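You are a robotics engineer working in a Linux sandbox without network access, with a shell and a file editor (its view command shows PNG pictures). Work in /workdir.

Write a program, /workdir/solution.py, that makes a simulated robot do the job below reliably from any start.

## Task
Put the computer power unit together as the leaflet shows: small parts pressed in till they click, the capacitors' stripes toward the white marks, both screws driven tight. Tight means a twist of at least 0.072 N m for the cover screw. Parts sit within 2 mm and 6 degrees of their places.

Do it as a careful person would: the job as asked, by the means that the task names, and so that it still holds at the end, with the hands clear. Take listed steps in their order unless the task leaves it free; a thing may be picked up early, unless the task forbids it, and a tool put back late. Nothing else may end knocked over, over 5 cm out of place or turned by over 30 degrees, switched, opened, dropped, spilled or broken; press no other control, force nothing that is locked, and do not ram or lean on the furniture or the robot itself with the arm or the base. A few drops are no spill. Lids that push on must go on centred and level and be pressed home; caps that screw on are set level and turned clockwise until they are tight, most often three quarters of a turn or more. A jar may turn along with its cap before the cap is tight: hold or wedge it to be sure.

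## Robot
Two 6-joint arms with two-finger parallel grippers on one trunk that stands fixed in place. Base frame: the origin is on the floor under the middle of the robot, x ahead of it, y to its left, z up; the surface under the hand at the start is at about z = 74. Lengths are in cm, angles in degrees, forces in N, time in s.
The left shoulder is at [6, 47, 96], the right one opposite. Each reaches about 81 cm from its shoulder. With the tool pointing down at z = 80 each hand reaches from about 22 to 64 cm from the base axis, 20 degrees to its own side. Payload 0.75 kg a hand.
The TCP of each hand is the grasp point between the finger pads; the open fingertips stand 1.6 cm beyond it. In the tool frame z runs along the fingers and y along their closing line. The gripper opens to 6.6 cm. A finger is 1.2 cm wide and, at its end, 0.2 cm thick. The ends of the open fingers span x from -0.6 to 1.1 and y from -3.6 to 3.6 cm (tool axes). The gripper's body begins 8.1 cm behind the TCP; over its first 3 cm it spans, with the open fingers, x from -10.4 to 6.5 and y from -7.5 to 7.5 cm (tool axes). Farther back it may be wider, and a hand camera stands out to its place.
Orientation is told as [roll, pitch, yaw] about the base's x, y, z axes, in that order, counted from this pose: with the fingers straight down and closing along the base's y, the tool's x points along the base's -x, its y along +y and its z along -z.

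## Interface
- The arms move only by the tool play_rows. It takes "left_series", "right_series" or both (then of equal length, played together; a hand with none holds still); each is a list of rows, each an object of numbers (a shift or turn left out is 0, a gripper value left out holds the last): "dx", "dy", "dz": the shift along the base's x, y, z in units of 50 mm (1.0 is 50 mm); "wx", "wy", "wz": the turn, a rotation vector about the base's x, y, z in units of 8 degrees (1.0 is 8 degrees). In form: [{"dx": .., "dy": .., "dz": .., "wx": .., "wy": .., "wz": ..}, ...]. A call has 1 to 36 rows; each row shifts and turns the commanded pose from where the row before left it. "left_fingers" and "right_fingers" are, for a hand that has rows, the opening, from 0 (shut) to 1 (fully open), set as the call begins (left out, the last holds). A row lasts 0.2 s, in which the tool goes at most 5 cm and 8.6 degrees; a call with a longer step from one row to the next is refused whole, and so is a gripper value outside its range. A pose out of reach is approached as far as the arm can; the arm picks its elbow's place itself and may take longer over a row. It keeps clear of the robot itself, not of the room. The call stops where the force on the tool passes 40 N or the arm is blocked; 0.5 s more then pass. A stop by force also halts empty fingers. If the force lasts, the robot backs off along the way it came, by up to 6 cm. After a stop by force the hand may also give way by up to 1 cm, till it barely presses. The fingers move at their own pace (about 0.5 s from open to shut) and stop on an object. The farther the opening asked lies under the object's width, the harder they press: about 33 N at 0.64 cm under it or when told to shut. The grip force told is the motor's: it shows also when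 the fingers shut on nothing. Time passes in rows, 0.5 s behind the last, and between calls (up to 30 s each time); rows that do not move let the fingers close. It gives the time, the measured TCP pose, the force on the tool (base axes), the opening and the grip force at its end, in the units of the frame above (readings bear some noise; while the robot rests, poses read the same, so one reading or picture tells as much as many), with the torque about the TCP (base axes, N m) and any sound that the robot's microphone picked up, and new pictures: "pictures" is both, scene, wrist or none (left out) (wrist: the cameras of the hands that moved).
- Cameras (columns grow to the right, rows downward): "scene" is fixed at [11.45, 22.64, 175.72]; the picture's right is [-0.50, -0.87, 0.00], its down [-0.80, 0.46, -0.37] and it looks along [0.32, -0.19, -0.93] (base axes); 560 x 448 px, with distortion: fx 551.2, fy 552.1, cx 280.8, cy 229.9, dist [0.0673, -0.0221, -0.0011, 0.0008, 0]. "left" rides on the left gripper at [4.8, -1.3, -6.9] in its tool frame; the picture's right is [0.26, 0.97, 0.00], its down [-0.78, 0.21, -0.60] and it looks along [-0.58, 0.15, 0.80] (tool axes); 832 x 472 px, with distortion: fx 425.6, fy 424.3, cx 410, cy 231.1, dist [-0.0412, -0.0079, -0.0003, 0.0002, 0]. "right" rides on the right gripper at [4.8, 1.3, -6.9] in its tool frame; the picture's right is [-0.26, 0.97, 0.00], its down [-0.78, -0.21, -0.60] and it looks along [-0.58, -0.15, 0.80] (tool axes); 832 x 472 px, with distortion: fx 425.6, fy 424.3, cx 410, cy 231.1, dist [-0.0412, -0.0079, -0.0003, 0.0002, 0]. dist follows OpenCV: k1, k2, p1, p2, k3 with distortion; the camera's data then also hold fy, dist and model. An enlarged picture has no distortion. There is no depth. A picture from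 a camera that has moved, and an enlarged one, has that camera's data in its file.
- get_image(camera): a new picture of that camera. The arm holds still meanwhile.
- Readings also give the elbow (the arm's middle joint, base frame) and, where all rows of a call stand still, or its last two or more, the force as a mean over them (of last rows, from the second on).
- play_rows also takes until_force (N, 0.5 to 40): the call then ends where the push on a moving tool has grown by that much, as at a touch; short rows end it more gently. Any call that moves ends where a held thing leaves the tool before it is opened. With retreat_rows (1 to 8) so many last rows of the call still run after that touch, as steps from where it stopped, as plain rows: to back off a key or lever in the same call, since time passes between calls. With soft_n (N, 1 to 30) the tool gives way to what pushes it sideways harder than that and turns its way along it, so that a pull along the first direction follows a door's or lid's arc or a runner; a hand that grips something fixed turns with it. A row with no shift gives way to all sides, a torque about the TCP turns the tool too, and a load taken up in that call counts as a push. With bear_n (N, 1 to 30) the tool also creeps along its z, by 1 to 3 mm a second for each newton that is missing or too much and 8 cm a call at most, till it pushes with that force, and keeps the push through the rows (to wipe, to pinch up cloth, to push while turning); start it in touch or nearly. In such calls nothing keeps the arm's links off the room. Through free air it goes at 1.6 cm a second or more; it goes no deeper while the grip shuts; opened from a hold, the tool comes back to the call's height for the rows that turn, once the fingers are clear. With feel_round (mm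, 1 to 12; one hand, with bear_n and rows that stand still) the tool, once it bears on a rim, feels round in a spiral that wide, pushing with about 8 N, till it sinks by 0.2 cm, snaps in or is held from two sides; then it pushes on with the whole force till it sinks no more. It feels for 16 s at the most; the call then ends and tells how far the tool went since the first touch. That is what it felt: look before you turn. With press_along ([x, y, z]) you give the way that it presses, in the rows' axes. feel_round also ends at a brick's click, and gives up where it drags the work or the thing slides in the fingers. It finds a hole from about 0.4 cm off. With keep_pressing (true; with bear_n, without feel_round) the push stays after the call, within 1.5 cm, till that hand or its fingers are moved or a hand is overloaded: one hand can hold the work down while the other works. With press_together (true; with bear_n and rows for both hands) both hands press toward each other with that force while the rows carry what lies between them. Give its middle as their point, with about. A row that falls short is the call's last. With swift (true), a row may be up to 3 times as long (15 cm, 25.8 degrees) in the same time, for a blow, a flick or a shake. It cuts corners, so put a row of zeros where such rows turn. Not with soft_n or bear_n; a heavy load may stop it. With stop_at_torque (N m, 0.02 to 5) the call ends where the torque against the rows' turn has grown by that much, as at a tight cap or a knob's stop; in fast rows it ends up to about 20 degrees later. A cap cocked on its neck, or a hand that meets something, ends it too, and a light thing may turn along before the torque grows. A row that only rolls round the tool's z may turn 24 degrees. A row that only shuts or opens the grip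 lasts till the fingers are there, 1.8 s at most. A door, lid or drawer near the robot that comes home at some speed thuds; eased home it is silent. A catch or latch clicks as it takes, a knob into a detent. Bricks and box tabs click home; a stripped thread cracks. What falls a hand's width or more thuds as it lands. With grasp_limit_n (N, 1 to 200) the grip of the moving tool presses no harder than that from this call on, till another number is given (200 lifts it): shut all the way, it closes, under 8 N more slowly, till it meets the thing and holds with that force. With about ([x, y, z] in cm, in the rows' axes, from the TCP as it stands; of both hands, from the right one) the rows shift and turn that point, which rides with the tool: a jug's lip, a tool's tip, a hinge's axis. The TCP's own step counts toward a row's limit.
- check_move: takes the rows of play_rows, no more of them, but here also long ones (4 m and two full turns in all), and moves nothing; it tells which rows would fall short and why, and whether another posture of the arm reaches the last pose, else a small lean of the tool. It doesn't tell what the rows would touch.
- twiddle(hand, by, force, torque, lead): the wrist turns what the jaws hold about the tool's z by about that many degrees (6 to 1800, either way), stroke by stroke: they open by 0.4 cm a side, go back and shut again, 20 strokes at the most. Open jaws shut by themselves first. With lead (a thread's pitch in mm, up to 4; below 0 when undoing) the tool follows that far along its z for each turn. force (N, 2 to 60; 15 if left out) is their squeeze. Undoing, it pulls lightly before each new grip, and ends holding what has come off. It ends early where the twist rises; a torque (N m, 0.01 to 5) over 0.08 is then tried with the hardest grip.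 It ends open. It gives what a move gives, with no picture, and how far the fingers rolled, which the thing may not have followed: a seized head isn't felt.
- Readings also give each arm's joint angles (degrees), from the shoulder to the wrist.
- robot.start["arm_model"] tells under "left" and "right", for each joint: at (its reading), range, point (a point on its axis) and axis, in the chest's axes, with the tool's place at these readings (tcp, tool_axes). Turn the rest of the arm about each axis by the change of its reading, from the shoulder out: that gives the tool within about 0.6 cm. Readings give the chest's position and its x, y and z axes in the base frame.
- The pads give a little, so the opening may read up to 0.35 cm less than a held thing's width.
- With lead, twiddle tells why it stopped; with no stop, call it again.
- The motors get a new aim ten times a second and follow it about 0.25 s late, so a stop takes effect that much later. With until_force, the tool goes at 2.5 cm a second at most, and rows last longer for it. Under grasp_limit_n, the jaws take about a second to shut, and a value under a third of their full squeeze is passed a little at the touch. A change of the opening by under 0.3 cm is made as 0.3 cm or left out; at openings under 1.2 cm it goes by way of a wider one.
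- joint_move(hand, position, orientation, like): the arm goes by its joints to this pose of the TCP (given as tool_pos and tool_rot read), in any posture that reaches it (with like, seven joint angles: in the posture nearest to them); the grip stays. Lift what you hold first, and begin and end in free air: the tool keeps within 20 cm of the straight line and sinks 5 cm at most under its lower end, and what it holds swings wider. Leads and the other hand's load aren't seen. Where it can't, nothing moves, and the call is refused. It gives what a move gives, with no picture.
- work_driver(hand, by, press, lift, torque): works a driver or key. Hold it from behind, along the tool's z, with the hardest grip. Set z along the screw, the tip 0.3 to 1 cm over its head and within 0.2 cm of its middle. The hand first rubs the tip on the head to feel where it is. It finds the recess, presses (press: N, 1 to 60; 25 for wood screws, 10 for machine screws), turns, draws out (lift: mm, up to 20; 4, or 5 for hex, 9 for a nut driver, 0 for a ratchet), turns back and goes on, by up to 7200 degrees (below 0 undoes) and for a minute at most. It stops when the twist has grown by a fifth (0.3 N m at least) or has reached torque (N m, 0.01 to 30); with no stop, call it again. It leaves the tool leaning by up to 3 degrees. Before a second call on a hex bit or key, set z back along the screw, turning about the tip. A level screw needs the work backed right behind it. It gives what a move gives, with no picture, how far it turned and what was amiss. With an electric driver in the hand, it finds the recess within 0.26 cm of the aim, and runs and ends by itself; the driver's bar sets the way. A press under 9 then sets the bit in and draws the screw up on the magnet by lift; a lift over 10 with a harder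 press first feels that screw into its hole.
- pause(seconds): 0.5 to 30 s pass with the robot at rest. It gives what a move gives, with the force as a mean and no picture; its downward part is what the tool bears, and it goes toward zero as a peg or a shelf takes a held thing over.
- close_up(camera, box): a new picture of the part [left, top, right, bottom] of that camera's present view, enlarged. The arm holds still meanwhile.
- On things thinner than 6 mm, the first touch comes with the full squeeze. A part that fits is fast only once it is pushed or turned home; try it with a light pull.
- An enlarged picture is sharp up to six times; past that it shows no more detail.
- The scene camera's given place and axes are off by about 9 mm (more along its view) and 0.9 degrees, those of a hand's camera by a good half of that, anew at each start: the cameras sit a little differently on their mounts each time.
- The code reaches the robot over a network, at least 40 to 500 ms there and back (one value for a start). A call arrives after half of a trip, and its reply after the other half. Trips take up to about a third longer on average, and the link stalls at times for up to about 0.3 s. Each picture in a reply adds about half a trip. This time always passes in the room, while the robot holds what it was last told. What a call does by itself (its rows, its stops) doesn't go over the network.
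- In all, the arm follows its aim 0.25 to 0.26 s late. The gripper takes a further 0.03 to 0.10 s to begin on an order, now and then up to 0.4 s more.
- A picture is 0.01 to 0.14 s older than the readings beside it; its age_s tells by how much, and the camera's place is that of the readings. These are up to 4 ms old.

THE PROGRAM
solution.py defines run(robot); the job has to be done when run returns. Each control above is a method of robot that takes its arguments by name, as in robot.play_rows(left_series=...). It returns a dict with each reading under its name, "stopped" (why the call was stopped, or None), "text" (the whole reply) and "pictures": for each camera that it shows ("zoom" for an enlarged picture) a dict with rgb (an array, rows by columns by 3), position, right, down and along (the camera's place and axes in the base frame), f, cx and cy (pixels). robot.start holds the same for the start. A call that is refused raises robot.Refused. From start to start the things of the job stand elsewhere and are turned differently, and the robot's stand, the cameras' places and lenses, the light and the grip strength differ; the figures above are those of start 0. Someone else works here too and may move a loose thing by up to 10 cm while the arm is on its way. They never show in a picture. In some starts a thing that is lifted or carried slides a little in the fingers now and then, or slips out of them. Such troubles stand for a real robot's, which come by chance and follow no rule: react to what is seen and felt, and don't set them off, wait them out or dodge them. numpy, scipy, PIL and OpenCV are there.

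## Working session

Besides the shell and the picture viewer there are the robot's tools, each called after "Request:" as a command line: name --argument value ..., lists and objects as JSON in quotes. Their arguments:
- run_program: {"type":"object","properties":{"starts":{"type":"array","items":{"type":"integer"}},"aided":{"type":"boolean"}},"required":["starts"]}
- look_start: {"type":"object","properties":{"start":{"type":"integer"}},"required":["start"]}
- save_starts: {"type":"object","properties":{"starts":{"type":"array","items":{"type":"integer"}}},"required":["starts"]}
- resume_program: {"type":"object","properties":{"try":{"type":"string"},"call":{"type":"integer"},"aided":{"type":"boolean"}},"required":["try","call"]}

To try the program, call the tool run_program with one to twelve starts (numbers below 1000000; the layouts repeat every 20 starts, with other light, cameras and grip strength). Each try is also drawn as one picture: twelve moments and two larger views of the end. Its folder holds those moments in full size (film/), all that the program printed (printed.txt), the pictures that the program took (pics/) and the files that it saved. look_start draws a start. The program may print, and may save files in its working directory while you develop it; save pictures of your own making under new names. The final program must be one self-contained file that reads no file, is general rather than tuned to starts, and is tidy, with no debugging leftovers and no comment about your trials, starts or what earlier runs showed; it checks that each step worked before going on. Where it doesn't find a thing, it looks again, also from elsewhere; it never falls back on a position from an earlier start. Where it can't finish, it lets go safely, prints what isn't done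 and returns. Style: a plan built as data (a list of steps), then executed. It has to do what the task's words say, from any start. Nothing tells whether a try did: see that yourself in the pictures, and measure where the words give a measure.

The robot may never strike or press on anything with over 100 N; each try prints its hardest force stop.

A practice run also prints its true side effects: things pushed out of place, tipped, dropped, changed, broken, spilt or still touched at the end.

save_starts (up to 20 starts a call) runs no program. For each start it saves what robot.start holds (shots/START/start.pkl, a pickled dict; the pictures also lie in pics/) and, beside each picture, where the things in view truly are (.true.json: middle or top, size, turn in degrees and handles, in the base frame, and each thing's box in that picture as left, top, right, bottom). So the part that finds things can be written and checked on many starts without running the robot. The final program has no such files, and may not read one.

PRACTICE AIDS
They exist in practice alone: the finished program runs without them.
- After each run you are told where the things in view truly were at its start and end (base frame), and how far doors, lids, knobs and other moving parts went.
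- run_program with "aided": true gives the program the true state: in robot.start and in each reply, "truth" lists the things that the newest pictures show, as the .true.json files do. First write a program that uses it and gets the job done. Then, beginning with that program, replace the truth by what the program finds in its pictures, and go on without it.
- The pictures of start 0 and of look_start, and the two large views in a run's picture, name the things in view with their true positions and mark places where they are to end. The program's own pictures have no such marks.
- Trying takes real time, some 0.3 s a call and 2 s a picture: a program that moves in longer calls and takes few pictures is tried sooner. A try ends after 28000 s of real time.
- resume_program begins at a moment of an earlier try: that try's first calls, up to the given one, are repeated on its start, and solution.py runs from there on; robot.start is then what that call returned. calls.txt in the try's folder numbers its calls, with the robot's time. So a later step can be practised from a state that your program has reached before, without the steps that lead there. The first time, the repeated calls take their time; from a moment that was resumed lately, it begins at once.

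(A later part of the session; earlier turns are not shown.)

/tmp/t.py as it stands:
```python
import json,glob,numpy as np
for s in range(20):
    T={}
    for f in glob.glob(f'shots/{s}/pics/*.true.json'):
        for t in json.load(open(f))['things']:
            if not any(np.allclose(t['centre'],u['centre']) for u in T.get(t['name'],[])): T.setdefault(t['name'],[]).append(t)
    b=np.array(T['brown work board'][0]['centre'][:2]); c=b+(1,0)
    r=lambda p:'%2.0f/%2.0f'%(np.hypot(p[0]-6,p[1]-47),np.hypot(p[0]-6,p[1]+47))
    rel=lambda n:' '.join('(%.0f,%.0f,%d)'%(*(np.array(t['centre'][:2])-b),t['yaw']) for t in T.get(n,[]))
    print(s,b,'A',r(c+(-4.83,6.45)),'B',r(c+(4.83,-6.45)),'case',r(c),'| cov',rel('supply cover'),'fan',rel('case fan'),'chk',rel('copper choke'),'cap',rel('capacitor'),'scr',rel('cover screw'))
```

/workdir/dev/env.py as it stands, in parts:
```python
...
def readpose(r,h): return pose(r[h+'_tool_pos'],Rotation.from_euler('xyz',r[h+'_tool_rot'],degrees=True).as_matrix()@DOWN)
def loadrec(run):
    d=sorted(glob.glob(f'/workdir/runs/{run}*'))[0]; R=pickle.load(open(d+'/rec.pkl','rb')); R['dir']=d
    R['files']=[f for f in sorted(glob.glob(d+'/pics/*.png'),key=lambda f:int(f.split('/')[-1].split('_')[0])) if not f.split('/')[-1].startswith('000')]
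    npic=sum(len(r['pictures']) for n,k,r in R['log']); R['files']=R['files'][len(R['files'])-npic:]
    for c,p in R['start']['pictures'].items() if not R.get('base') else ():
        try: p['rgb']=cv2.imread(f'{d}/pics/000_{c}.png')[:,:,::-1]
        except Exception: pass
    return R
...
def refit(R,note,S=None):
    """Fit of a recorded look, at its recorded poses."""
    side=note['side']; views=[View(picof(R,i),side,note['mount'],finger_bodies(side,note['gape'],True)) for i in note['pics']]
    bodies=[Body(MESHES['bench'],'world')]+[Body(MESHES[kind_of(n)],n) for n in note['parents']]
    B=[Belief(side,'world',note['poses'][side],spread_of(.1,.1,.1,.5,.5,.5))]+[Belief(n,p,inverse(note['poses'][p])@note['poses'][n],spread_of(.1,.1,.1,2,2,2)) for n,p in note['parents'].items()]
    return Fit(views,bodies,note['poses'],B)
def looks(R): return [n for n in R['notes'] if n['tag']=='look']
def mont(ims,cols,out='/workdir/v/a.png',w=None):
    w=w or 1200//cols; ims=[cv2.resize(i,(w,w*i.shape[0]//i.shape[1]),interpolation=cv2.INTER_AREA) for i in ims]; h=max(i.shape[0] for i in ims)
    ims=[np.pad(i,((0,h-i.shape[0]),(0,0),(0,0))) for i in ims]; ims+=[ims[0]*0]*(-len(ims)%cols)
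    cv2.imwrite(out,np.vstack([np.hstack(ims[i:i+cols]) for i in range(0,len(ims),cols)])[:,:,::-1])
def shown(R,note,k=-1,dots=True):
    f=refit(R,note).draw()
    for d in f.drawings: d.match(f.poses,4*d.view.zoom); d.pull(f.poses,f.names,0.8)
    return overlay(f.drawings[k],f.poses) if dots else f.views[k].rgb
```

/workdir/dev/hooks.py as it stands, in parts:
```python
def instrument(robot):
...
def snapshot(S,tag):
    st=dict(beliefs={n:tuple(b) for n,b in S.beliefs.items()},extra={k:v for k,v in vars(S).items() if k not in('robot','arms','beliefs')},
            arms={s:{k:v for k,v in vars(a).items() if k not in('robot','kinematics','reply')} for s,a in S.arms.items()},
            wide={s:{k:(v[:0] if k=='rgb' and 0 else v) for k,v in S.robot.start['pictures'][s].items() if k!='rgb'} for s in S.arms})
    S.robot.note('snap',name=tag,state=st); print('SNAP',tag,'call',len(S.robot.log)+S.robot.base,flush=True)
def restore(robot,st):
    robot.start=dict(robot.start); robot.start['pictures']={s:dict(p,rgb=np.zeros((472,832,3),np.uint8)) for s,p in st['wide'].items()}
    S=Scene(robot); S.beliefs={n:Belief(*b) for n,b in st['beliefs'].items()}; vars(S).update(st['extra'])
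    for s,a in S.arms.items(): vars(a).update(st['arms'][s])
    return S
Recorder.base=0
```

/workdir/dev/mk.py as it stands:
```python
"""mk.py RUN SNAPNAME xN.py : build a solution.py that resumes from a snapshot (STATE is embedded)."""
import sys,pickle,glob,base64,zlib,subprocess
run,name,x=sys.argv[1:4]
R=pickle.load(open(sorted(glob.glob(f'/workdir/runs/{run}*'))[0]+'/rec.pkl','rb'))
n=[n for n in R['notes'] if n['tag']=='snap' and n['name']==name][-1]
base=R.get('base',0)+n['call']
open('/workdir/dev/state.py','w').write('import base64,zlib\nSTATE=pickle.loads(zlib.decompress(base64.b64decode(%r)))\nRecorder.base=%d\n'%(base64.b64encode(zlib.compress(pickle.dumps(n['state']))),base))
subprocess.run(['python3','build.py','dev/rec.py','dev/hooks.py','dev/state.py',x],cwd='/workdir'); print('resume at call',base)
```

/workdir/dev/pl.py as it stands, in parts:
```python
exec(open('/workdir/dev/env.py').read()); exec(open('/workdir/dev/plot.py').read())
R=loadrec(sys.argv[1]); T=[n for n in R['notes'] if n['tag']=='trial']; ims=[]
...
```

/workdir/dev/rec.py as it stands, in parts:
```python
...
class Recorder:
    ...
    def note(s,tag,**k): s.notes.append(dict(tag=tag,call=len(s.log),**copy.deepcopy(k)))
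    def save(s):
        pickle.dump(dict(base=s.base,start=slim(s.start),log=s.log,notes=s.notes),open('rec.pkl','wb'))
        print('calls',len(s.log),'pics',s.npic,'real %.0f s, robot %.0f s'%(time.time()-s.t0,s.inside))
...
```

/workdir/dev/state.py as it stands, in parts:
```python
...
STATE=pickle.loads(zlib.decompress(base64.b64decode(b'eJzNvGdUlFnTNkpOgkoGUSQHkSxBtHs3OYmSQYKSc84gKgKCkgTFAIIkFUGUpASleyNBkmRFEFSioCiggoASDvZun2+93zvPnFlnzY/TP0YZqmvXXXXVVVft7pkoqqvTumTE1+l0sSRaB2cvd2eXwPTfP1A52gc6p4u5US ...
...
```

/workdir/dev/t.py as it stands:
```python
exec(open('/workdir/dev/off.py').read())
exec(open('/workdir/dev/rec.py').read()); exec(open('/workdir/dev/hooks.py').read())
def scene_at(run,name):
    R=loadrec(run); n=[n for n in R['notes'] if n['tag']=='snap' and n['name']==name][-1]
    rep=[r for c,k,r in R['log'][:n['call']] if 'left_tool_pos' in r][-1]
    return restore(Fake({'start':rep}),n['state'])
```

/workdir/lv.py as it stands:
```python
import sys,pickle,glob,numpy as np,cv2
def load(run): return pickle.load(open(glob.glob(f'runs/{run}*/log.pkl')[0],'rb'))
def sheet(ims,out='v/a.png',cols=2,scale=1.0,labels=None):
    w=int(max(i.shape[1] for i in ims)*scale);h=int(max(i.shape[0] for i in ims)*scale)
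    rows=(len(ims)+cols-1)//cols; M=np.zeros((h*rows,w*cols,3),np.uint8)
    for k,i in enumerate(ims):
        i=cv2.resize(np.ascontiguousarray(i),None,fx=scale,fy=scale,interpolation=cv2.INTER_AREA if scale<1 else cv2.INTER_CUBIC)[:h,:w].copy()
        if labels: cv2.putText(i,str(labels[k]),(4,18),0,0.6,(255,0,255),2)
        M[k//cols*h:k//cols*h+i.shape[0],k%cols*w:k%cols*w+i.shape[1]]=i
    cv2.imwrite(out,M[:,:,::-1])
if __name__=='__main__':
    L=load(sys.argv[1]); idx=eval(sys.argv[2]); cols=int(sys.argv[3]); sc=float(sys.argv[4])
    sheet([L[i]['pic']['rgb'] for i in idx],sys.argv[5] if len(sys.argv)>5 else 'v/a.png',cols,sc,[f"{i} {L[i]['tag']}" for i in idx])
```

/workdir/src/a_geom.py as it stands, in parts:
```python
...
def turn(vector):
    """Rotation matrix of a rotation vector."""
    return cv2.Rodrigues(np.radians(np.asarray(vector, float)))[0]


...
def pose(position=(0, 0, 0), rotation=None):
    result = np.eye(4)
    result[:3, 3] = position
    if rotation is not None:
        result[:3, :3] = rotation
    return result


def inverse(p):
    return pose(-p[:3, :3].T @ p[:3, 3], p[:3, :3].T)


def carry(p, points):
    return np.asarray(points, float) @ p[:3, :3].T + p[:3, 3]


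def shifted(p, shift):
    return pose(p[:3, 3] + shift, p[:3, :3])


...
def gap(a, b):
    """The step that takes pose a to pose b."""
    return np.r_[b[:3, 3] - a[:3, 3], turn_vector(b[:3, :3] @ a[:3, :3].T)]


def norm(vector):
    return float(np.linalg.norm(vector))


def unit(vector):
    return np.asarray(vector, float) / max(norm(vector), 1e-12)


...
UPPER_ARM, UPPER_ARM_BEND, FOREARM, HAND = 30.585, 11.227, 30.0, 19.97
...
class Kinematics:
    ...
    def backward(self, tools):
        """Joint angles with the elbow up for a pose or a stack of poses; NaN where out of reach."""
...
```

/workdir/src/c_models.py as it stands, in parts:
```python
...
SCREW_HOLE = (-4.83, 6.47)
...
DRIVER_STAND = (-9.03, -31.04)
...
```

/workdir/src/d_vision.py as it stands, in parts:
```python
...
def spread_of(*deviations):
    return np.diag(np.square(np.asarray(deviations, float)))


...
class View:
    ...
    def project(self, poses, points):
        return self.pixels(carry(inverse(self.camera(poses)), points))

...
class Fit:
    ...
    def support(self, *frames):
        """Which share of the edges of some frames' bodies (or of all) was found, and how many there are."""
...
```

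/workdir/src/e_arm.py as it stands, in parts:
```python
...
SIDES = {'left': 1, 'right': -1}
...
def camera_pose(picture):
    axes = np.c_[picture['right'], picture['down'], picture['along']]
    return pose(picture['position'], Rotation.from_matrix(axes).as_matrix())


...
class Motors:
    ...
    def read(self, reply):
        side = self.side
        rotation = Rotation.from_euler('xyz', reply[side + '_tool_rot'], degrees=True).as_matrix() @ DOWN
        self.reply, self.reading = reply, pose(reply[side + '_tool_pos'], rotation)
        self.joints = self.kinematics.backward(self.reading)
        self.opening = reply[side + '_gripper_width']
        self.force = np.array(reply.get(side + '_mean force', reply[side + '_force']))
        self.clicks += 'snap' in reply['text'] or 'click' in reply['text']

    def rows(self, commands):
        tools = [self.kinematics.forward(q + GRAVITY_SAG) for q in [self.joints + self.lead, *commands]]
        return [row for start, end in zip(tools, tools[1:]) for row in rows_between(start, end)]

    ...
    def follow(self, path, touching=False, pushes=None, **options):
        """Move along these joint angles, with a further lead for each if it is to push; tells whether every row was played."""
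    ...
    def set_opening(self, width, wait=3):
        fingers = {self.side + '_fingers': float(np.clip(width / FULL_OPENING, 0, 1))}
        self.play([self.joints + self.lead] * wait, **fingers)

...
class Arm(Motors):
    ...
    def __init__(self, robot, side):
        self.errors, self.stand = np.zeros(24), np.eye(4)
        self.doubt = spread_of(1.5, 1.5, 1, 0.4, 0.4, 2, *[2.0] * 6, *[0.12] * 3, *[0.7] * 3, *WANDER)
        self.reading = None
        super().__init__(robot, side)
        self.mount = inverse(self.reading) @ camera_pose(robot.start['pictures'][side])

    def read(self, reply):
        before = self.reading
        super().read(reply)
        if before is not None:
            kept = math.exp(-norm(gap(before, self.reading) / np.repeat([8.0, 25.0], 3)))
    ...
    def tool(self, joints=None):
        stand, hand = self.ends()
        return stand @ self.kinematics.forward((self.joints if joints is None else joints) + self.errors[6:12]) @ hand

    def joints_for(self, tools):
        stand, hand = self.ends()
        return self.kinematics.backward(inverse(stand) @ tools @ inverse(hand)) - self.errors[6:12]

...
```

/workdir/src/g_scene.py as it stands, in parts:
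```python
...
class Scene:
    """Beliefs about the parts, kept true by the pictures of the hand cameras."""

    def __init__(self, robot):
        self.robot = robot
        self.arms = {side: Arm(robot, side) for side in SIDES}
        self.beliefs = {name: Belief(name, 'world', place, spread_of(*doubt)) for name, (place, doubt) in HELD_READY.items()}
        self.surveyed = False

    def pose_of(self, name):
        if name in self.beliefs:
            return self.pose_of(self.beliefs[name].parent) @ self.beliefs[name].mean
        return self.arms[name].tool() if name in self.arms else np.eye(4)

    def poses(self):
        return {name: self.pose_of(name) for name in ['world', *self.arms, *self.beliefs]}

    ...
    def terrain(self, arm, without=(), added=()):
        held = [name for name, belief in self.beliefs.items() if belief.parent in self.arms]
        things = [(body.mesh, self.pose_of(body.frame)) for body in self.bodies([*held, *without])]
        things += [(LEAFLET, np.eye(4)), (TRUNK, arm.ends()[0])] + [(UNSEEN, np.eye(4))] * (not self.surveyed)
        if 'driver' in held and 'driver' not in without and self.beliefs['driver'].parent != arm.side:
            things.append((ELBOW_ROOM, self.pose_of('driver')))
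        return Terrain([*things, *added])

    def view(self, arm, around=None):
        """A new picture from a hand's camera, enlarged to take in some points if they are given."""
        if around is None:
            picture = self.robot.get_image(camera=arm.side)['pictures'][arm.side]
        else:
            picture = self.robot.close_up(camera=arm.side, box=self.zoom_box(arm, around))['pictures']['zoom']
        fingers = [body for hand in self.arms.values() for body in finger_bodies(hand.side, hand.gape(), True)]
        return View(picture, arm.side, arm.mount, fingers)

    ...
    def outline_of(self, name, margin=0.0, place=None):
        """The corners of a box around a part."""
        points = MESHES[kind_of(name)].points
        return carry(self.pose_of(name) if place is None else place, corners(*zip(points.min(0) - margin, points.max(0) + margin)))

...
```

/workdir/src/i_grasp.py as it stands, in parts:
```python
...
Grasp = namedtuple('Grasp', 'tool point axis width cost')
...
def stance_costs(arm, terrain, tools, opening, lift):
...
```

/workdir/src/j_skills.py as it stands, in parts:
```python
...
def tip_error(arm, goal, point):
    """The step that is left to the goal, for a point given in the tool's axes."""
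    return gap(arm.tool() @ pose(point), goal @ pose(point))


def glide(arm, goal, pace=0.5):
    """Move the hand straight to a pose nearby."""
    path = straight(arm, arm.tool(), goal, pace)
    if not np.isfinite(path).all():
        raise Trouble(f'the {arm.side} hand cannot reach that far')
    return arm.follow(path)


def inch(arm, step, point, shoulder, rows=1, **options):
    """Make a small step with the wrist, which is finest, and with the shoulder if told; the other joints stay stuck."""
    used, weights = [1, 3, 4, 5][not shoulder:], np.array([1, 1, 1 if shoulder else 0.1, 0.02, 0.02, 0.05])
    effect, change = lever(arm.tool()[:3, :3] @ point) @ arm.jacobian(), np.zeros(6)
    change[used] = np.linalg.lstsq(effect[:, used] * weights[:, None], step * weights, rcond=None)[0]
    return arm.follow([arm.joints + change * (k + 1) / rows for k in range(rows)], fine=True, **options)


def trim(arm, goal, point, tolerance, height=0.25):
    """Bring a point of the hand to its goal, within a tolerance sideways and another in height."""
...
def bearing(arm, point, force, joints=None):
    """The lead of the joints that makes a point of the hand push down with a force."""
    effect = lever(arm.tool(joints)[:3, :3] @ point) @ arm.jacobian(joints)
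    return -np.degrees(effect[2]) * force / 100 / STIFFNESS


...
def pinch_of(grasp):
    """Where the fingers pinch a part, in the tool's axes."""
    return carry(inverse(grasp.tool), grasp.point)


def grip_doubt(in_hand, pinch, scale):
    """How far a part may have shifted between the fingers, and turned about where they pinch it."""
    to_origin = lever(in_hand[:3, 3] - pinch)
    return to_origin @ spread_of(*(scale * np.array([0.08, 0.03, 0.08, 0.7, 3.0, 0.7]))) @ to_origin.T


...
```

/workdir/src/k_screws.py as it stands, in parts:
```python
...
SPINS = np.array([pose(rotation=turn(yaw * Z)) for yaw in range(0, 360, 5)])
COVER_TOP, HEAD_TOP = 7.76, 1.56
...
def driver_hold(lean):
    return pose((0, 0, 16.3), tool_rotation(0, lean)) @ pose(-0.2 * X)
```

```bash
cd /workdir; export OMP_NUM_THREADS=1 OPENBLAS_NUM_THREADS=1
python3 - <<'E'
p='/workdir/src/e_arm.py'; t=open(p).read()
t=t.replace("""        self.reply, self.reading = reply, pose(reply[side + '_tool_pos'], rotation)
        self.joints = self.kinematics.backward(self.reading)
""","""        self.reply = reply
        self.locate(pose(reply[side + '_tool_pos'], rotation))
""")
t=t.replace("""    def rows(self, commands):""","""    def locate(self, reading):
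        self.reading, self.joints = reading, self.kinematics.backward(reading)

    def crept(self, note, news):
        \"\"\"Note where the arm is after it has stood still: its joints creep towards the command meanwhile.\"\"\"
        command = self.joints + self.lead
        note(news)
        self.lead = command - self.joints

    def rows(self, commands):""")
t=t.replace("""        self.mount = inverse(self.reading) @ camera_pose(robot.start['pictures'][side])

    def read(self, reply):
        before = self.reading
        super().read(reply)
""","""        self.mount = self.told_mount = inverse(self.reading) @ camera_pose(robot.start['pictures'][side])

    def locate(self, reading):
        before = self.reading
        super().locate(reading)
""")
open(p,'w').write(t)
p='/workdir/src/g_scene.py'; t=open(p).read()
t=t.replace("""        fingers = [body for hand""","""        arm.crept(arm.locate, camera_pose(picture) @ inverse(arm.told_mount))
        fingers = [body for hand""")
open(p,'w').write(t)
p='/workdir/dev/hooks.py'; t=open(p).read()
t=t.replace("""    for s,a in S.arms.items(): vars(a).update(st['arms'][s])
""","""    for s,a in S.arms.items():
        vars(a).update(st['arms'][s])
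        if 'told_mount' not in st['arms'][s]: a.told_mount=TOLD0[s]
        a.crept(a.read,robot.start)
""")
exec(open('/workdir/dev/env.py').read())
R0=loadrec('014'); M={s:inverse(readpose(R0['start'],s))@camera_pose(R0['start']['pictures'][s]) for s in SIDES}
t+="TOLD0={s:np.array(m) for s,m in %r.items()}\n"%{s:m.tolist() for s,m in M.items()}
open(p,'w').write(t)
E
cat > dev/x19.py <<'E'
def extra(a): return [l[:90] for l in a.reply['text'].split('\n') if not l.startswith(('left','right','time','chest','stops so'))]
def truth(robot):
    T=robot.log[-1][2].get('truth') or []
    return [(t['centre'][2],t['yaw']) for t in T if 'r screw' in t['name'] and t['centre'][2]>80]
def run(robot):
    robot=Recorder(robot); instrument(robot)
    try:
        S=restore(robot,STATE); name='screw 1'; a=S.arms['right']; L=S.arms['left']; az=S.x['az']; grasp=Grasp(*S.x['grasp'])
        L.set_opening(6.6)
        head=lambda: carry(S.pose_of(name),(0,0,HEAD_TOP))
        def goal(az,dz):
            inh=S.beliefs['driver'].mean; up=inh[:3,2]; y=unit(Y-up*up[1]); Rr=turn(az*Z)@np.array([np.cross(y,up),y,up])
            return pose(head()+dz*Z-Rr@inh[:3,3],Rr)
        def look(k=0.3,wide=False):
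            b=S.beliefs['driver']; S.beliefs['driver']=b._replace(spread=b.spread+grip_doubt(b.mean,pinch_of(grasp),k)+spread_of(.03,.03,.03,.1,.1,.1))
            a.crept(a.read,robot.pause(seconds=0.5))
            tip=S.pose_of('driver')[:3,3]
            f=S.look(L,np.vstack([S.outline_of(name,1.0),tip+3*Z]),wide,held='driver'); return 'sup %.2f'%f.support('driver')[0],S.pose_of('driver')[:3,3]-tip,S.pose_of('driver')[:3,3]-head(),truth(robot)
        tip=lambda: S.beliefs['driver'].mean[:3,3]
        def swing(z0,z1,dz,F,**k):
            path=a.joints_for(np.array([goal(z,dz) for z in np.linspace(z0,z1,int(abs(z1-z0)/2.5)+1)[1:]]))
            return a.follow(path,F>0,np.array([bearing(a,tip(),F,j) for j in path]),**k)
        print(*look(0.7,True))
        for s in range(3):
            a.follow([a.joints]*3,True); glide(a,shifted(a.tool(),1.0*Z)); z0=az-10; swing(az-80,z0,0.8,0)
            for tries in range(4):
                print('back',*look(0.15)); print(trim(a,goal(z0,0.3),tip(),0.07,0.25)); print('above',*look(0.03)); print(trim(a,goal(z0,0.2),tip(),0.07,0.25))
                inch(a,tip_error(a,goal(z0,-0.5),tip()),tip(),True,4,touching=True); o=look(0.1); print('down',*o)
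                if norm(o[2][:2])<0.15 and o[2][2]<0.05: break
                glide(a,goal(z0,0.8))
            else: break
            a.follow([a.joints]*3,True,np.array([bearing(a,tip(),10)]*3)); print('pressed',*look())
            for k in range(7):
                ok=swing(z0-10*k,z0-10*k-10,-0.35,10); m=a.reply['right_moment']; e=extra(a); print(' ',s,k,ok,'%.0f'%gap(goal(az,0),a.tool())[5],a.force,m,e,*look()[2:])
            snapshot(S,'stroke%d'%s)
    except Exception: traceback.print_exc(); snapshot(S,'error')
    robot.save()
E
python3 dev/mk.py 032 turned dev/x19.py
```

```text
resume at call 800
```

Request:
resume_program --try "032_start0" --call 800 --aided true

```text
start 0: the program ran to its end; ended at 1826 s after 56 calls; force stops 0; side effects: psu driver is still touched; picture: runs/034_start0/film.png
truly, at the start (base frame, cm): supply board middle [48.5, 22.6, 78.6], turned -90.0 degrees; case fan middle [35.4, 37.4, 79.2], turned 164.0 degrees; supply cover middle [47.4, -17.9, 79.8], turned 69.0 degrees; ceramic fuse middle [31.0, 22.5, 76.3], turned -90.0 degrees; copper choke middle [43.6, 37.6, 75.8], turned -58.0 degrees; control card middle [31.0, 32.0, 77.8], turned -90.0 degrees; capacitor middle [32.5, -3.2, 76.3], turned 76.0 degrees; capacitor middle [52.4, 41.1, 76.3], turned -55.0 degrees; cover screw middle [37.7, -4.1, 75.5], turned -167.0 degrees; cover screw middle [35.2, -19.8, 75.5], turned 155.0 degrees; cross screwdriver middle [33.8, -25.9, 85.4], turned -115.0 degrees; steel supply case middle [43.5, 5.4, 79.3], turned -90.0 degrees; brown work board middle [42.5, 5.5, 78.3], turned -90.0 degrees; power unit leaflet middle [72.1, 3.7, 87.3], turned -86.0 degrees
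truly, at the end (base frame, cm): supply board middle [43.4, 6.1, 78.3], turned -90.0 degrees; supply cover middle [43.4, 5.5, 80.5], turned 90.0 degrees; copper choke middle [42.8, 9.0, 78.1], turned 90.0 degrees; capacitor middle [47.7, 8.7, 78.3], turned -92.0 degrees; capacitor middle [47.7, 5.2, 78.3], turned -90.0 degrees; cover screw middle [37.7, -4.1, 75.5], turned -167.0 degrees; cover screw middle [38.7, 11.9, 83.3], turned -54.0 degrees; cross screwdriver middle [38.5, 12.1, 94.1], turned 40.0 degrees; steel supply case middle [43.5, 5.3, 79.3], turned -90.0 degrees; brown work board middle [42.5, 5.5, 78.3], turned -90.0 degrees; power unit leaflet middle [72.1, 3.7, 87.3], turned -86.0 degrees
(83.3, -54.0)]
  0 2 True -40 [ 8.  12.7 10.2] [-0.17, 0.13, 0.08] [] [ 0.01  0.06 -0.12] [(83.3, -54.0)]
  0 3 True -50 [ -5.  -10.9   7. ] [0.18, -0.09, 0.07] [] [-0.    0.05 -0.12] [(83.3, -54.0)]
  r = _umath_linalg.det(a, signature=signature)
Traceback (most recent call last):
  File "solution.py", line 2069, in run
    ok=swing(z0-10*k,z0-10*k-10,-0.35,10); m=a.reply['right_moment']; e=extra(a); print(' ',s,k,ok,'%.0f'%gap(goal(az,0),a.tool())[5],a.force,m,e,*look()[2:])
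  File "solution.py", line 2057, in swing
    return a.follow(path,F>0,np.array([bearing(a,tip(),F,j) for j in path]),**k)
           ~~~~~~~~^^^^^^^^^^^^^^^^^^^^^^^^^^^^^^^^^^^^^^^^^^^^^^^^^^^^^^^^^^^^^
  File "solution.py", line 874, in follow
    if not self.play(commands + commands[-1:], **options):
           ~~~~~~~~~^^^^^^^^^^^^^^^^^^^^^^^^^^^^^^^^^^^^^
  File "solution.py", line 852, in play
    rows = self.rows(commands)
  File "solution.py", line 843, in rows
    return [row for start, end in zip(tools, tools[1:]) for row in rows_between(start, end)]
                                                                   ~~~~~~~~~~~~^^^^^^^^^^^^
  File "solution.py", line 805, in rows_between
    step = gap(start, end) / np.repeat([ROW_SHIFT, ROW_TURN], 3)
           ~~~^^^^^^^^^^^^
  File "solution.py", line 50, in gap
    return np.r_[b[:3, 3] - a[:3, 3], turn_vector(b[:3, :3] @ a[:3, :3].T)]
                                      ~~~~~~~~~~~^^^^^^^^^^^^^^^^^^^^^^^^^
  File "solution.py", line 20, in turn_vector
    return Rotation.from_matrix(matrix[:3, :3]).as_rotvec(degrees=True)
           ~~~~~~~~~~~~~~~~~~~~^^^^^^^^^^^^^^^^
  File "scipy/spatial/transform/_rotation.pyx", line 1159, in scipy.spatial.transform._rotation.Rotation.from_matrix
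numpy.linalg.LinAlgError: SVD did not converge
SNAP error call 856
calls 56 pics 13 real 142 s, robot 137 s
```

```bash
cd /workdir; cat runs/034_start0/printed.txt | cut -c1-200 | head -48
```

```text
sup 0.91 [1.01 0.24 0.11] [ 0.07 -0.04 -0.26] [(83.3, -54.0)]
back sup 0.89 [-0.05  0.23 -0.04] [ 0.34 -0.23  1.24] [(83.3, -54.0)]
    trim 7 [-0.01  0.03  0.02 -0.12 -0.24 -0.15]
[-0.01  0.03  0.02 -0.12 -0.24 -0.15]
above sup 0.91 [-0.01  0.05 -0.01] [-0.    0.05  0.3 ] [(83.3, -54.0)]
[ 0.   -0.05 -0.1  -0.29 -0.29 -0.08]
down sup 0.91 [-0.05 -0.09  0.04] [ 0.11  0.4  -0.  ] [(83.3, -54.0)]
back sup 0.91 [ 0.04  0.05 -0.  ] [-0.05 -0.46  0.28] [(83.3, -54.0)]
    trim 9 [ 0.07  0.17 -0.08  0.44 -0.61  0.54]
[ 0.07  0.17 -0.08  0.44 -0.61  0.54]
above sup 0.91 [-0.03  0.02 -0.  ] [-0.09 -0.15  0.38] [(83.3, -54.0)]
[-0.01  0.06 -0.19  0.2  -0.1   0.1 ]
down sup 0.92 [ 0.   -0.01  0.02] [ 0.02  0.09 -0.15] [(83.3, -54.0)]
pressed sup 0.92 [ 0.05  0.52 -0.03] [ 0.03 -0.11 -0.19] [(83.3, -54.0)]
  0 0 True -20 [ 8.7 11.6  9.2] [0.03, 0.09, 0.1] [] [ 0.02 -0.08 -0.17] [(83.3, -54.0)]
  0 1 True -30 [ 0.6 -0.2  5.3] [0.27, -0.1, 0.07] [] [ 0.01 -0.1  -0.17] [(83.3, -54.0)]
  0 2 True -40 [ 8.  12.7 10.2] [-0.17, 0.13, 0.08] [] [ 0.01  0.06 -0.12] [(83.3, -54.0)]
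  0 3 True -50 [ -5.  -10.9   7. ] [0.18, -0.09, 0.07] [] [-0.    0.05 -0.12] [(83.3, -54.0)]
numpy/linalg/_linalg.py:2431: RuntimeWarning: invalid value encountered in det
  r = _umath_linalg.det(a, signature=signature)
Traceback (most recent call last):
  File "solution.py", line 2069, in run
    ok=swing(z0-10*k,z0-10*k-10,-0.35,10); m=a.reply['right_moment']; e=extra(a); print(' ',s,k,ok,'%.0f'%gap(goal(az,0),a.tool())[5],a.force,m,e,*look()[2:])
  File "solution.py", line 2057, in swing
    return a.follow(path,F>0,np.array([bearing(a,tip(),F,j) for j in path]),**k)
           ~~~~~~~~^^^^^^^^^^^^^^^^^^^^^^^^^^^^^^^^^^^^^^^^^^^^^^^^^^^^^^^^^^^^^
  File "solution.py", line 874, in follow
    if not self.play(commands + commands[-1:], **options):
           ~~~~~~~~~^^^^^^^^^^^^^^^^^^^^^^^^^^^^^^^^^^^^^
  File "solution.py", line 852, in play
    rows = self.rows(commands)
  File "solution.py", line 843, in rows
    return [row for start, end in zip(tools, tools[1:]) for row in rows_between(start, end)]
                                                                   ~~~~~~~~~~~~^^^^^^^^^^^^
  File "solution.py", line 805, in rows_between
    step = gap(start, end) / np.repeat([ROW_SHIFT, ROW_TURN], 3)
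           ~~~^^^^^^^^^^^^
  File "solution.py", line 50, in gap
    return np.r_[b[:3, 3] - a[:3, 3], turn_vector(b[:3, :3] @ a[:3, :3].T)]
                                      ~~~~~~~~~~~^^^^^^^^^^^^^^^^^^^^^^^^^
  File "solution.py", line 20, in turn_vector
    return Rotation.from_matrix(matrix[:3, :3]).as_rotvec(degrees=True)
           ~~~~~~~~~~~~~~~~~~~~^^^^^^^^^^^^^^^^
  File "scipy/spatial/transform/_rotation.pyx", line 1159, in scipy.spatial.transform._rotation.Rotation.from_matrix
```

```bash
cd /workdir; cat dev/x14.py dev/x15.py dev/x12.py; cat dev/plansim.py; cat dev/rec.py | head -40
```

```text
Fitting=namedtuple('Fitting','parent seats gates drop force')
def extra(a): return [l for l in a.reply['text'].split('\n') if not l.startswith(('left','right','time','chest'))]
def run(robot):
    robot=Recorder(robot); instrument(robot)
    try:
        S=restore(robot,STATE); name='screw 1'
        seats=np.array([pose((*SCREW_HOLE,7.76),turn(k*Z)) for k in range(0,360,15)])
        for k in range(4):
            G=S.pose_of('cover')@seats
            if G[0,1,3]<0: seats[:,:2,3]*=-1; G=S.pose_of('cover')@seats
            G[:,2,3]-=0.3
            t=time.time(); m,c=plan_move(S,name,G,2.0,[]); a=m.arm
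            print(name,a.side,'%.1f'%c,m.final,'lean %.0f %.0f'%tuple(np.degrees(np.arccos(-(p@m.grasp.tool)[2,2])) for p in (S.pose_of(name),m.target)),m.target[:3,3],pinch_of(m.grasp),'%.1fs'%(time.time()-t))
            pick(S,a,name,m.grasp)
            if m.final: break
            set_down(S,a,name,m.grasp,m.target)
        seat=inverse(S.pose_of('cover'))@shifted(m.target,0.3*Z); grasp=m.grasp
        goal=lambda dz: shifted(S.pose_of('cover')@seat,dz*Z)@inverse(S.beliefs[name].mean)
        def look(wide):
            see_held(S,a,name,grasp,[S.outline_of(name,1.5,S.pose_of('cover')@seat)],wide); return S.beliefs[name].mean[:3,3]
        travel(S,a,goal(2.0)); foot=look(True)
        glide(a,goal(0.6)); trim(a,goal(0.4),foot,0.15); foot=look(False); trim(a,goal(0.3),foot,0.04,0.15); foot=look(False)
        S.x=dict(seat=seat,grasp=tuple(grasp),side=a.side); snapshot(S,'over')
        trim(a,goal(0.25),foot,0.04,0.15)
        for dz in (0,-0.2,-0.4,-0.6):
            inch(a,tip_error(a,goal(dz),foot),foot,True,3,touching=True); print(dz,tip_error(a,goal(0),foot),a.force,extra(a))
        foot=look(False); print('rel',gap(S.pose_of('cover')@seat,S.pose_of(name)))
        snapshot(S,'in')
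        let_go(S,a,name,grasp,'cover'); S.loosen(name); S.look(a,S.outline_of(name,1.0)); print('rel',gap(S.pose_of('cover')@seat,S.pose_of(name)))
        snapshot(S,'free')
    except Exception: traceback.print_exc(); snapshot(S,'error')
    robot.save()
def extra(a): return [l for l in a.reply['text'].split('\n') if not l.startswith(('left','right','time','chest','stops so'))]
def run(robot):
    robot=Recorder(robot); instrument(robot)
    try:
        S=restore(robot,STATE); name='screw 1'; a=S.arms['left']
        def height(): return S.beliefs[name].mean[2,3]+1.18-7.76
        def see(wide=False):
            S.put(name,'cover',S.pose_of(name),(.03,.03,.06,1,1,1))
            f=S.look(a,S.outline_of(name,1.0),wide)
            print('  gap %.2f'%height(),np.array(f.support(name)),S.beliefs[name].mean[:3,3])
        pad=np.array([PAD_MIDDLE,0,FINGER_END])
        def goal(yaw,dz):
            R=tool_rotation(-47+yaw); p=carry(S.pose_of('cover'),(*S.beliefs[name].mean[:2,3],7.76+dz)); return pose(p-R@pad,R)
        def swing(y0,y1,dz,**k):
            n=int(abs(y1-y0)/7.4)+1
            return a.follow(a.joints_for(np.array([goal(y,dz) for y in np.linspace(y0,y1,n+1)[1:]])),**k)
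        glide(a,goal(0,0.5)); swing(0,90,0.5)
        for k in range(17):
            t=a.reply['time']; see(); trim(a,goal(90,0.3),pad,0.1,0.3)
            inch(a,tip_error(a,goal(90,-0.2),pad),pad,True,2,touching=True); e=tip_error(a,goal(90,0),pad)
            a.set_opening(0,4); out='%d open %.2f'%(k,a.opening)+str(e[:3])
            for y in (90,30,-30):
                ok=swing(y,y-60,-0.1,touching=True); out+=' | M %.2f'%(a.reply['left_moment'][2])+str(extra(a) or '')
                if not ok: break
            print(out,tip_error(a,goal(y-60,0),pad),a.force,'%.2f'%a.opening,'%.0f s'%(a.reply['time']-t))
            a.set_opening(2.0,3); swing(y-60,90,0.4)
            if k==9: snapshot(S,'nearly')
        see(); snapshot(S,'turned')
    except Exception: traceback.print_exc(); snapshot(S,'error')
    robot.save()
Fitting=namedtuple('Fitting','parent seats gates drop force')
def run(robot):
    robot=Recorder(robot); instrument(robot)
    try:
        S=restore(robot,STATE)
        spin=lambda p,n:[p@pose(rotation=turn(k*360/n*Z)) for k in range(n)]
        for name,F in (('fan',Fitting('case',[pose((*FAN_SLOT,0.2))],np.array([(0,0.45,8.7),(0,0.05,5.3)]),1.4,30)),('cover',Fitting('case',spin(pose((0,0,0.7)),2),np.array([(0,0,8.3),(0,0,1.2)]),0,25))):
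            if name=='fan': examine(S,name)
            for k in range(4):
                G=np.array([shifted(S.pose_of('case')@p,F.drop*Z) for p in F.seats]); t=time.time()
                m,c=plan_move(S,name,G,F.gates[0][2]+1.5-F.drop,[],is_upright); a=m.arm
                print(name,a.side,'%.1f'%c,m.final,'lean %.0f %.0f'%tuple(np.degrees(np.arccos(-(p@m.grasp.tool)[2,2])) for p in (S.pose_of(name),m.target)),m.target[:3,3],'%.1fs'%(time.time()-t))
                seat=inverse(S.pose_of('case'))@shifted(m.target,-F.drop*Z)
                pick(S,a,name,m.grasp)
                if m.final: insert(S,a,name,m.grasp,seat,F); break
                f=set_down(S,a,name,m.grasp,m.target)
            if name=='fan': print(push_home(S,name,(0,0,8.02),35),'rel',gap(S.pose_of('case')@seat,S.pose_of(name)))
            snapshot(S,name)
    except Exception: traceback.print_exc()
    robot.save()
exec(open('/workdir/dev/off.py').read())
import json
def scene_for(s):
    st=pickle.load(open(f'shots/{s}/start.pkl','rb')); S=Scene(Fake({'start':st})); S.surveyed=True; T={}
    for c in ('scene','left','right'):
        for t in json.load(open(f'shots/{s}/pics/000_{c}.true.json'))['things']:
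            if not any(u['centre']==t['centre'] for u in T.get(t['name'],[])): T.setdefault(t['name'],[]).append(t)
    W=np.array([*T['brown work board'][0]['centre'][:2],75.2])
    for a in S.arms.values(): a.stand=pose(-W)
    S.put('driver','world',pose((-9,-31,0),turn(3*turn(65*Z)@Y)),[.1]*6)
    for n,k in KIND.items():
        for j,t in enumerate(T.get(n,[])):
            yaw=t['yaw']+90 if k in('fan','cover') else t['yaw']+np.random.choice([90,-90])
            S.put(k if k in('fan','cover','choke') else f'{k} {j+1}','world',pose((*(np.array(t['centre'])-W)[:2],0),turn(yaw*Z))@LOOSE[k][1][0],[.1]*6)
    return S,W
def show(T): 
    z=T[:3,2]; return 'lean %.0f cam %.0f'%(math.degrees(math.acos(-z[2])),heading(T[:3,0]))
if __name__=='__main__':
  np.random.seed(0)
  for s in eval(sys.argv[1]):
    S,W=scene_for(s); print('==',s,W[:2]); out=''
    for name,parent,seat,syms,lift,rel in [('board','case',BOARD_SEAT,[0],8.9,0),('fuse','board',(*FUSE_CLIPS,1.1),[0,180],3,0),('choke','board',(*CHOKE_SOCKET,.1),[0,180],3,0),('card','board',(*CARD_SLOT,.1),[0],3,0),
       ('capacitor 1','board',(*RINGS[0],0),None,3,0),('capacitor 2','board',(*RINGS[1],0),None,3,0),('fan','case',(*FAN_SLOT,.2),[0],7,1.4),('cover','case',(0,0,.7),[0,180],8.5,0),
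       ('screw 1','case',(*SCREW_HOLE,8.2),range(0,360,15),2,0),('screw 2','case',(-SCREW_HOLE[0],-SCREW_HOLE[1],8.2),range(0,360,15),2,0)]:
        if name not in S.beliefs: out+=f' | {name} ?'; continue
        out+=f' | {name[:3]+name[-1]}'
        for it in range(4):
            here=S.pose_of(name); sy=syms or ([0] if is_upright(here) else range(0,360,15))
            goals=np.array([S.pose_of(parent)@pose(np.add(seat,(0,0,rel)),turn(a*Z)) for a in sy]); t=time.time()
            try: m,c=plan_move(S,name,goals,lift,[],is_upright if syms is None else lambda p:True)
            except Trouble as e: out+=' FAIL'; break
            l=lambda P: math.degrees(math.acos(min(1,-(P@m.grasp.tool)[2,2])))
            out+=' %s%.0f>%.0f'%(m.arm.side[0].upper(),l(here),l(m.target))+('(%.1f)'%c if it==0 else '')+(' %.0fs'%(time.time()-t) if time.time()-t>6 else '')
            if m.final: break
            S.put(name,'world',m.target@(pose(rotation=turn(np.random.rand()*360*Z)) if syms is None and is_upright(m.target) else np.eye(4)),[.1]*6)
        S.put(name,parent,S.pose_of(parent)@pose(seat),[.1]*6)
    print(out,flush=True)
import pickle,time,traceback,copy
np.set_printoptions(precision=2,suppress=True,linewidth=200)
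class Recorder:
    def __init__(s,robot):
        s.robot=robot; s.start=robot.start; s.Refused=robot.Refused; s.log=[]; s.notes=[]; s.npic=0; s.t0=time.time(); s.inside=0
    def __getattr__(s,name):
        if name.startswith('__'): raise AttributeError(name)
        def call(**k):
            t=time.time(); r=getattr(s.robot,name)(**k); s.inside+=time.time()-t
            for p in (r.get('pictures') or {}).values(): p['index']=s.npic; s.npic+=1
            s.log.append((name,k,slim(r))); return r
        return call
    def note(s,tag,**k): s.notes.append(dict(tag=tag,call=len(s.log),**copy.deepcopy(k)))
    def save(s):
        pickle.dump(dict(base=s.base,start=slim(s.start),log=s.log,notes=s.notes),open('rec.pkl','wb'))
        print('calls',len(s.log),'pics',s.npic,'real %.0f s, robot %.0f s'%(time.time()-s.t0,s.inside))
def slim(r):
    r=dict(r); r['pictures']={c:{k:v for k,v in p.items() if k!='rgb'} for c,p in (r.get('pictures') or {}).items()}; return r
```

```bash
cd /workdir; export OMP_NUM_THREADS=1 OPENBLAS_NUM_THREADS=1; cat > /tmp/a.py <<'E'
exec(open('/workdir/dev/t.py').read())
S=scene_at('028','turned'); del S.beliefs['screw 1'],S.beliefs['screw 2']
for W in [(42.5,5.5),(32.5,10.5),(37.5,.5),(42.5,.5),(47.5,.5),(37.5,10.5),(32.5,5.5),(37.5,5.5)]:
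    for a in S.arms.values(): a.errors*=0; a.stand=pose((-W[0],-W[1],-75.2))
    a=S.arms['right']; T=S.terrain(a); out=str(W)
    for sg in (1,-1):
        c=np.array([1+sg*SCREW_HOLE[0],sg*SCREW_HOLE[1],8.6]); out+=' ||'
        for lean in (45,52,60,68):
            q=a.joints_for(pose(c)@SPINS@driver_hold(lean)); st=q[:,2]-UPPER_ARM_BEND
            with np.errstate(invalid='ignore'): ok=(st>14)&(q[:,4]>12)&(np.abs(q[:,[3,5]])<172).all(1); good=ok&(st>36)
            best=0
            for i in np.flatnonzero(good):
                k=0
                while k<71 and ok[(i-k-1)%72]: k+=1
                best=max(best,5*k)
            out+=' %d:%3d(%2.0f)'%(lean,best,np.nanmin(q[:,4]))
    out+='  stand'
    for lean in (45,52,60): out+=' %d'%(5*np.isfinite(stance_costs(a,S.terrain(a,['driver']),pose((*DRIVER_STAND,0))@SPINS@driver_hold(lean),5,11)).sum())
    print(out)
E
python3 /tmp/a.py 2>&1 | grep -v Warn
```

```text
(42.5, 5.5) || 45: 55(43) 52: 80(29) 60: 90(15) 68: 40( 2) || 45:105(34) 52:115(22) 60: 60( 9) 68: 55( 6)  stand 280 260 245
(32.5, 10.5) || 45: 50(44) 52: 70(30) 60: 85(16) 68: 40( 2) || 45:125(32) 52:135(20) 60: 60( 7) 68: 60( 7)  stand 300 275 250
(37.5, 0.5) || 45:125(32) 52:130(20) 60: 60( 7) 68: 65( 7) || 45:165(27) 52:165(16) 60: 75( 4) 68: 80(12)  stand 315 295 270
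(42.5, 0.5) || 45:105(35) 52:110(23) 60: 55( 9) 68: 50( 4) || 45:135(30) 52:140(18) 60: 70( 5) 68: 70( 8)  stand 295 275 250
(47.5, 0.5) || 45: 75(39) 52: 90(27) 60:100(13) 68: 50( 1) || 45:110(35) 52:115(22) 60: 55( 9) 68: 55( 5)  stand 270 260 240
(37.5, 10.5) || 45:  0(49) 52: 50(34) 60: 70(19) 68: 35( 5) || 45:105(35) 52:110(23) 60: 55(10) 68: 50( 4)  stand 275 270 240
(32.5, 5.5) || 45:105(35) 52:110(23) 60: 55(10) 68: 55( 4) || 45:160(28) 52:160(16) 60: 75( 3) 68: 80(11)  stand 320 295 270
(37.5, 5.5) || 45: 85(38) 52: 95(26) 60: 50(12) 68: 50( 2) || 45:135(30) 52:140(19) 60: 65( 5) 68: 65( 8)  stand 310 280 260
```

```bash
cd /workdir; export OMP_NUM_THREADS=1 OPENBLAS_NUM_THREADS=1; cut -c1-170 runs/028_start0/printed.txt | head -40; rm -f v/a.png; cat > /tmp/a.py <<'E'
exec(open('/workdir/dev/env.py').read())
R=loadrec('028'); L=looks(R); ims=[]
for n in L[0:18:3]:
    f=refit(R,n); p=f.views[0].project(f.poses,carry(f.poses['screw 1'],(0,0,1.3))).astype(int); im=shown(R,n); s=im.shape[0]/f.views[0].height; p=(p*s).astype(int); h=int(130*s)
    im=np.pad(im,((300,300),(300,300),(0,0))); ims.append(im[p[1]+300-h:p[1]+300+h,p[0]+300-h:p[0]+300+h])
mont(ims,6,w=260)
E
python3 /tmp/a.py
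```

```text
  gap 0.45 [ 0.83 35.  ] [ 4.8  -6.46  7.03]
0 open 0.78[ 0.   -0.05 -0.06] | M 0.12 | M 0.14 | M 0.18 [-0.06 -0.09 -0.09 -0.95  0.21  0.73] [ 8.2 -9.   0.6] 0.78 15 s
  gap 0.45 [ 0.84 36.4 ] [ 4.79 -6.44  7.03]
1 open 0.78[-0.02 -0.05 -0.07] | M 0.11 | M 0.14 | M 0.20 [-0.05 -0.06 -0.09 -1.16  0.15  1.13] [ 7.5 -7.9  2.7] 0.78 15 s
  gap 0.44 [ 0.85 35.7 ] [ 4.79 -6.43  7.02]
2 open 0.78[-0.01  0.04 -0.09] | M 0.11 | M 0.19 | M 0.16 [-0.13 -0.13 -0.09 -0.82  0.2   0.23] [ 7.9 -6.8  2.2] 0.78 15 s
  gap 0.43 [ 0.85 35.7 ] [ 4.8  -6.42  7.01]
3 open 0.78[ 0.11  0.01 -0.07] | M 0.12 | M 0.18 | M 0.18 [-0.12 -0.16 -0.09 -1.03  0.27  0.13] [ 8.2 -6.6  2.9] 0.78 13 s
  gap 0.43 [ 0.85 35.  ] [ 4.81 -6.42  7.01]
4 open 0.78[-0.01 -0.01 -0.07] | M 0.10 | M 0.14 | M 0.18 [-0.11 -0.14 -0.1  -1.09  0.36  1.13] [ 3.2 -2.2  1.6] 0.78 15 s
  gap 0.42 [ 0.85 37.1 ] [ 4.81 -6.41  7.  ]
5 open 0.78[-0.02  0.03 -0.12] | M 0.10 | M 0.21 | M 0.19 [-0.12 -0.12 -0.12 -0.69  0.05 -0.57] [ 4.1 -0.2  2.2] 0.78 15 s
  gap 0.40 [ 0.84 37.1 ] [ 4.81 -6.4   6.98]
6 open 0.78[-0.    0.08 -0.1 ] | M 0.11 | M 0.14 | M 0.19 [-0.13 -0.18 -0.1  -0.68  0.34  0.14] [ 4.7 -2.3 -1.1] 0.78 16 s
  gap 0.36 [ 0.85 37.1 ] [ 4.84 -6.39  6.94]
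7 open 0.78[-0.1   0.12 -0.13] | M 0.10 | M 0.13 | M 0.14 [-0.15 -0.08 -0.12 -1.16  0.3   1.44] [ 6.2 -5.9 -1.3] 0.78 18 s
  gap 0.36 [ 0.85 38.5 ] [ 4.84 -6.39  6.94]
8 open 0.78[ 0.02  0.   -0.1 ] | M 0.09 | M 0.19 | M 0.20 [-0.17 -0.15 -0.13 -0.68  0.06  0.35] [ 9.3 -7.4  1.1] 0.78 15 s
  gap 0.34 [ 0.78 37.8 ] [ 4.82 -6.37  6.92]
9 open 0.78[-0.03 -0.04 -0.1 ] | M 0.14 | M 0.19 | M 0.24 [ 0.12  0.12 -0.13 -1.26  0.06  0.25] [ 3.3 -2.3 -1.5] 0.78 13 s
SNAP nearly call 693
  gap 0.32 [ 0.83 37.8 ] [ 4.82 -6.36  6.9 ]
10 open 0.78[ 0.13 -0.11 -0.1 ] | M 0.15 | M 0.20 | M 0.22 [ 0.12  0.09 -0.12 -0.98  0.2   0.15] [ 7.6 -7.7  1.8] 0.78 13 s
  gap 0.32 [ 0.79 37.1 ] [ 4.82 -6.36  6.9 ]
11 open 0.78[-0.01  0.1  -0.09] | M 0.14 | M 0.21 | M 0.25 [ 0.07  0.07 -0.12 -0.56 -0.37 -0.35] [ 7.  -6.3  3. ] 0.78 14 s
  gap 0.31 [ 0.8 37.8] [ 4.81 -6.36  6.89]
12 open 0.78[ 0.01 -0.12 -0.13] | M 0.20 | M 0.19 | M 0.22 [ 0.16  0.1  -0.13 -0.41 -0.22  0.35] [ 4.6 -5.4  2.1] 0.78 16 s
  gap 0.30 [ 0.79 37.1 ] [ 4.82 -6.36  6.88]
13 open 0.78[-0.05  0.03 -0.13] | M 0.13 | M 0.23 | M 0.12 [ 0.06  0.04 -0.15 -0.83  0.35  0.65] [ 8.4 -8.8  1.4] 0.78 13 s
  gap 0.30 [ 0.83 37.8 ] [ 4.81 -6.36  6.88]
14 open 0.78[ 0.02  0.04 -0.13] | M 0.18 | M 0.28 | M 0.22 [ 0.13  0.1  -0.16 -0.9   0.28  0.76] [ 6.6 -7.7  0.5] 0.78 16 s
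  gap 0.29 [ 0.8 37.1] [ 4.82 -6.36  6.87]
15 open 0.78[ 0.07 -0.1  -0.11] | M 0.18 | M 0.24 | M 0.15 [ 0.15  0.15 -0.15 -0.83  0.2   0.56] [ 5.2 -6.4  2.9] 0.78 13 s
  gap 0.29 [ 0.8 37.8] [ 4.81 -6.36  6.87]
16 open 0.78[ 0.06 -0.04 -0.09] | M 0.17 | M 0.20 | M 0.18 [ 0.16  0.12 -0.12 -0.83  0.2   0.46] [ 2.9 -2.9  0.8] 0.78 13 s
  gap 0.28 [ 0.8 37.8] [ 4.81 -6.36  6.86]
SNAP turned call 754
calls 154 pics 18 real 678 s, robot 672 s
```

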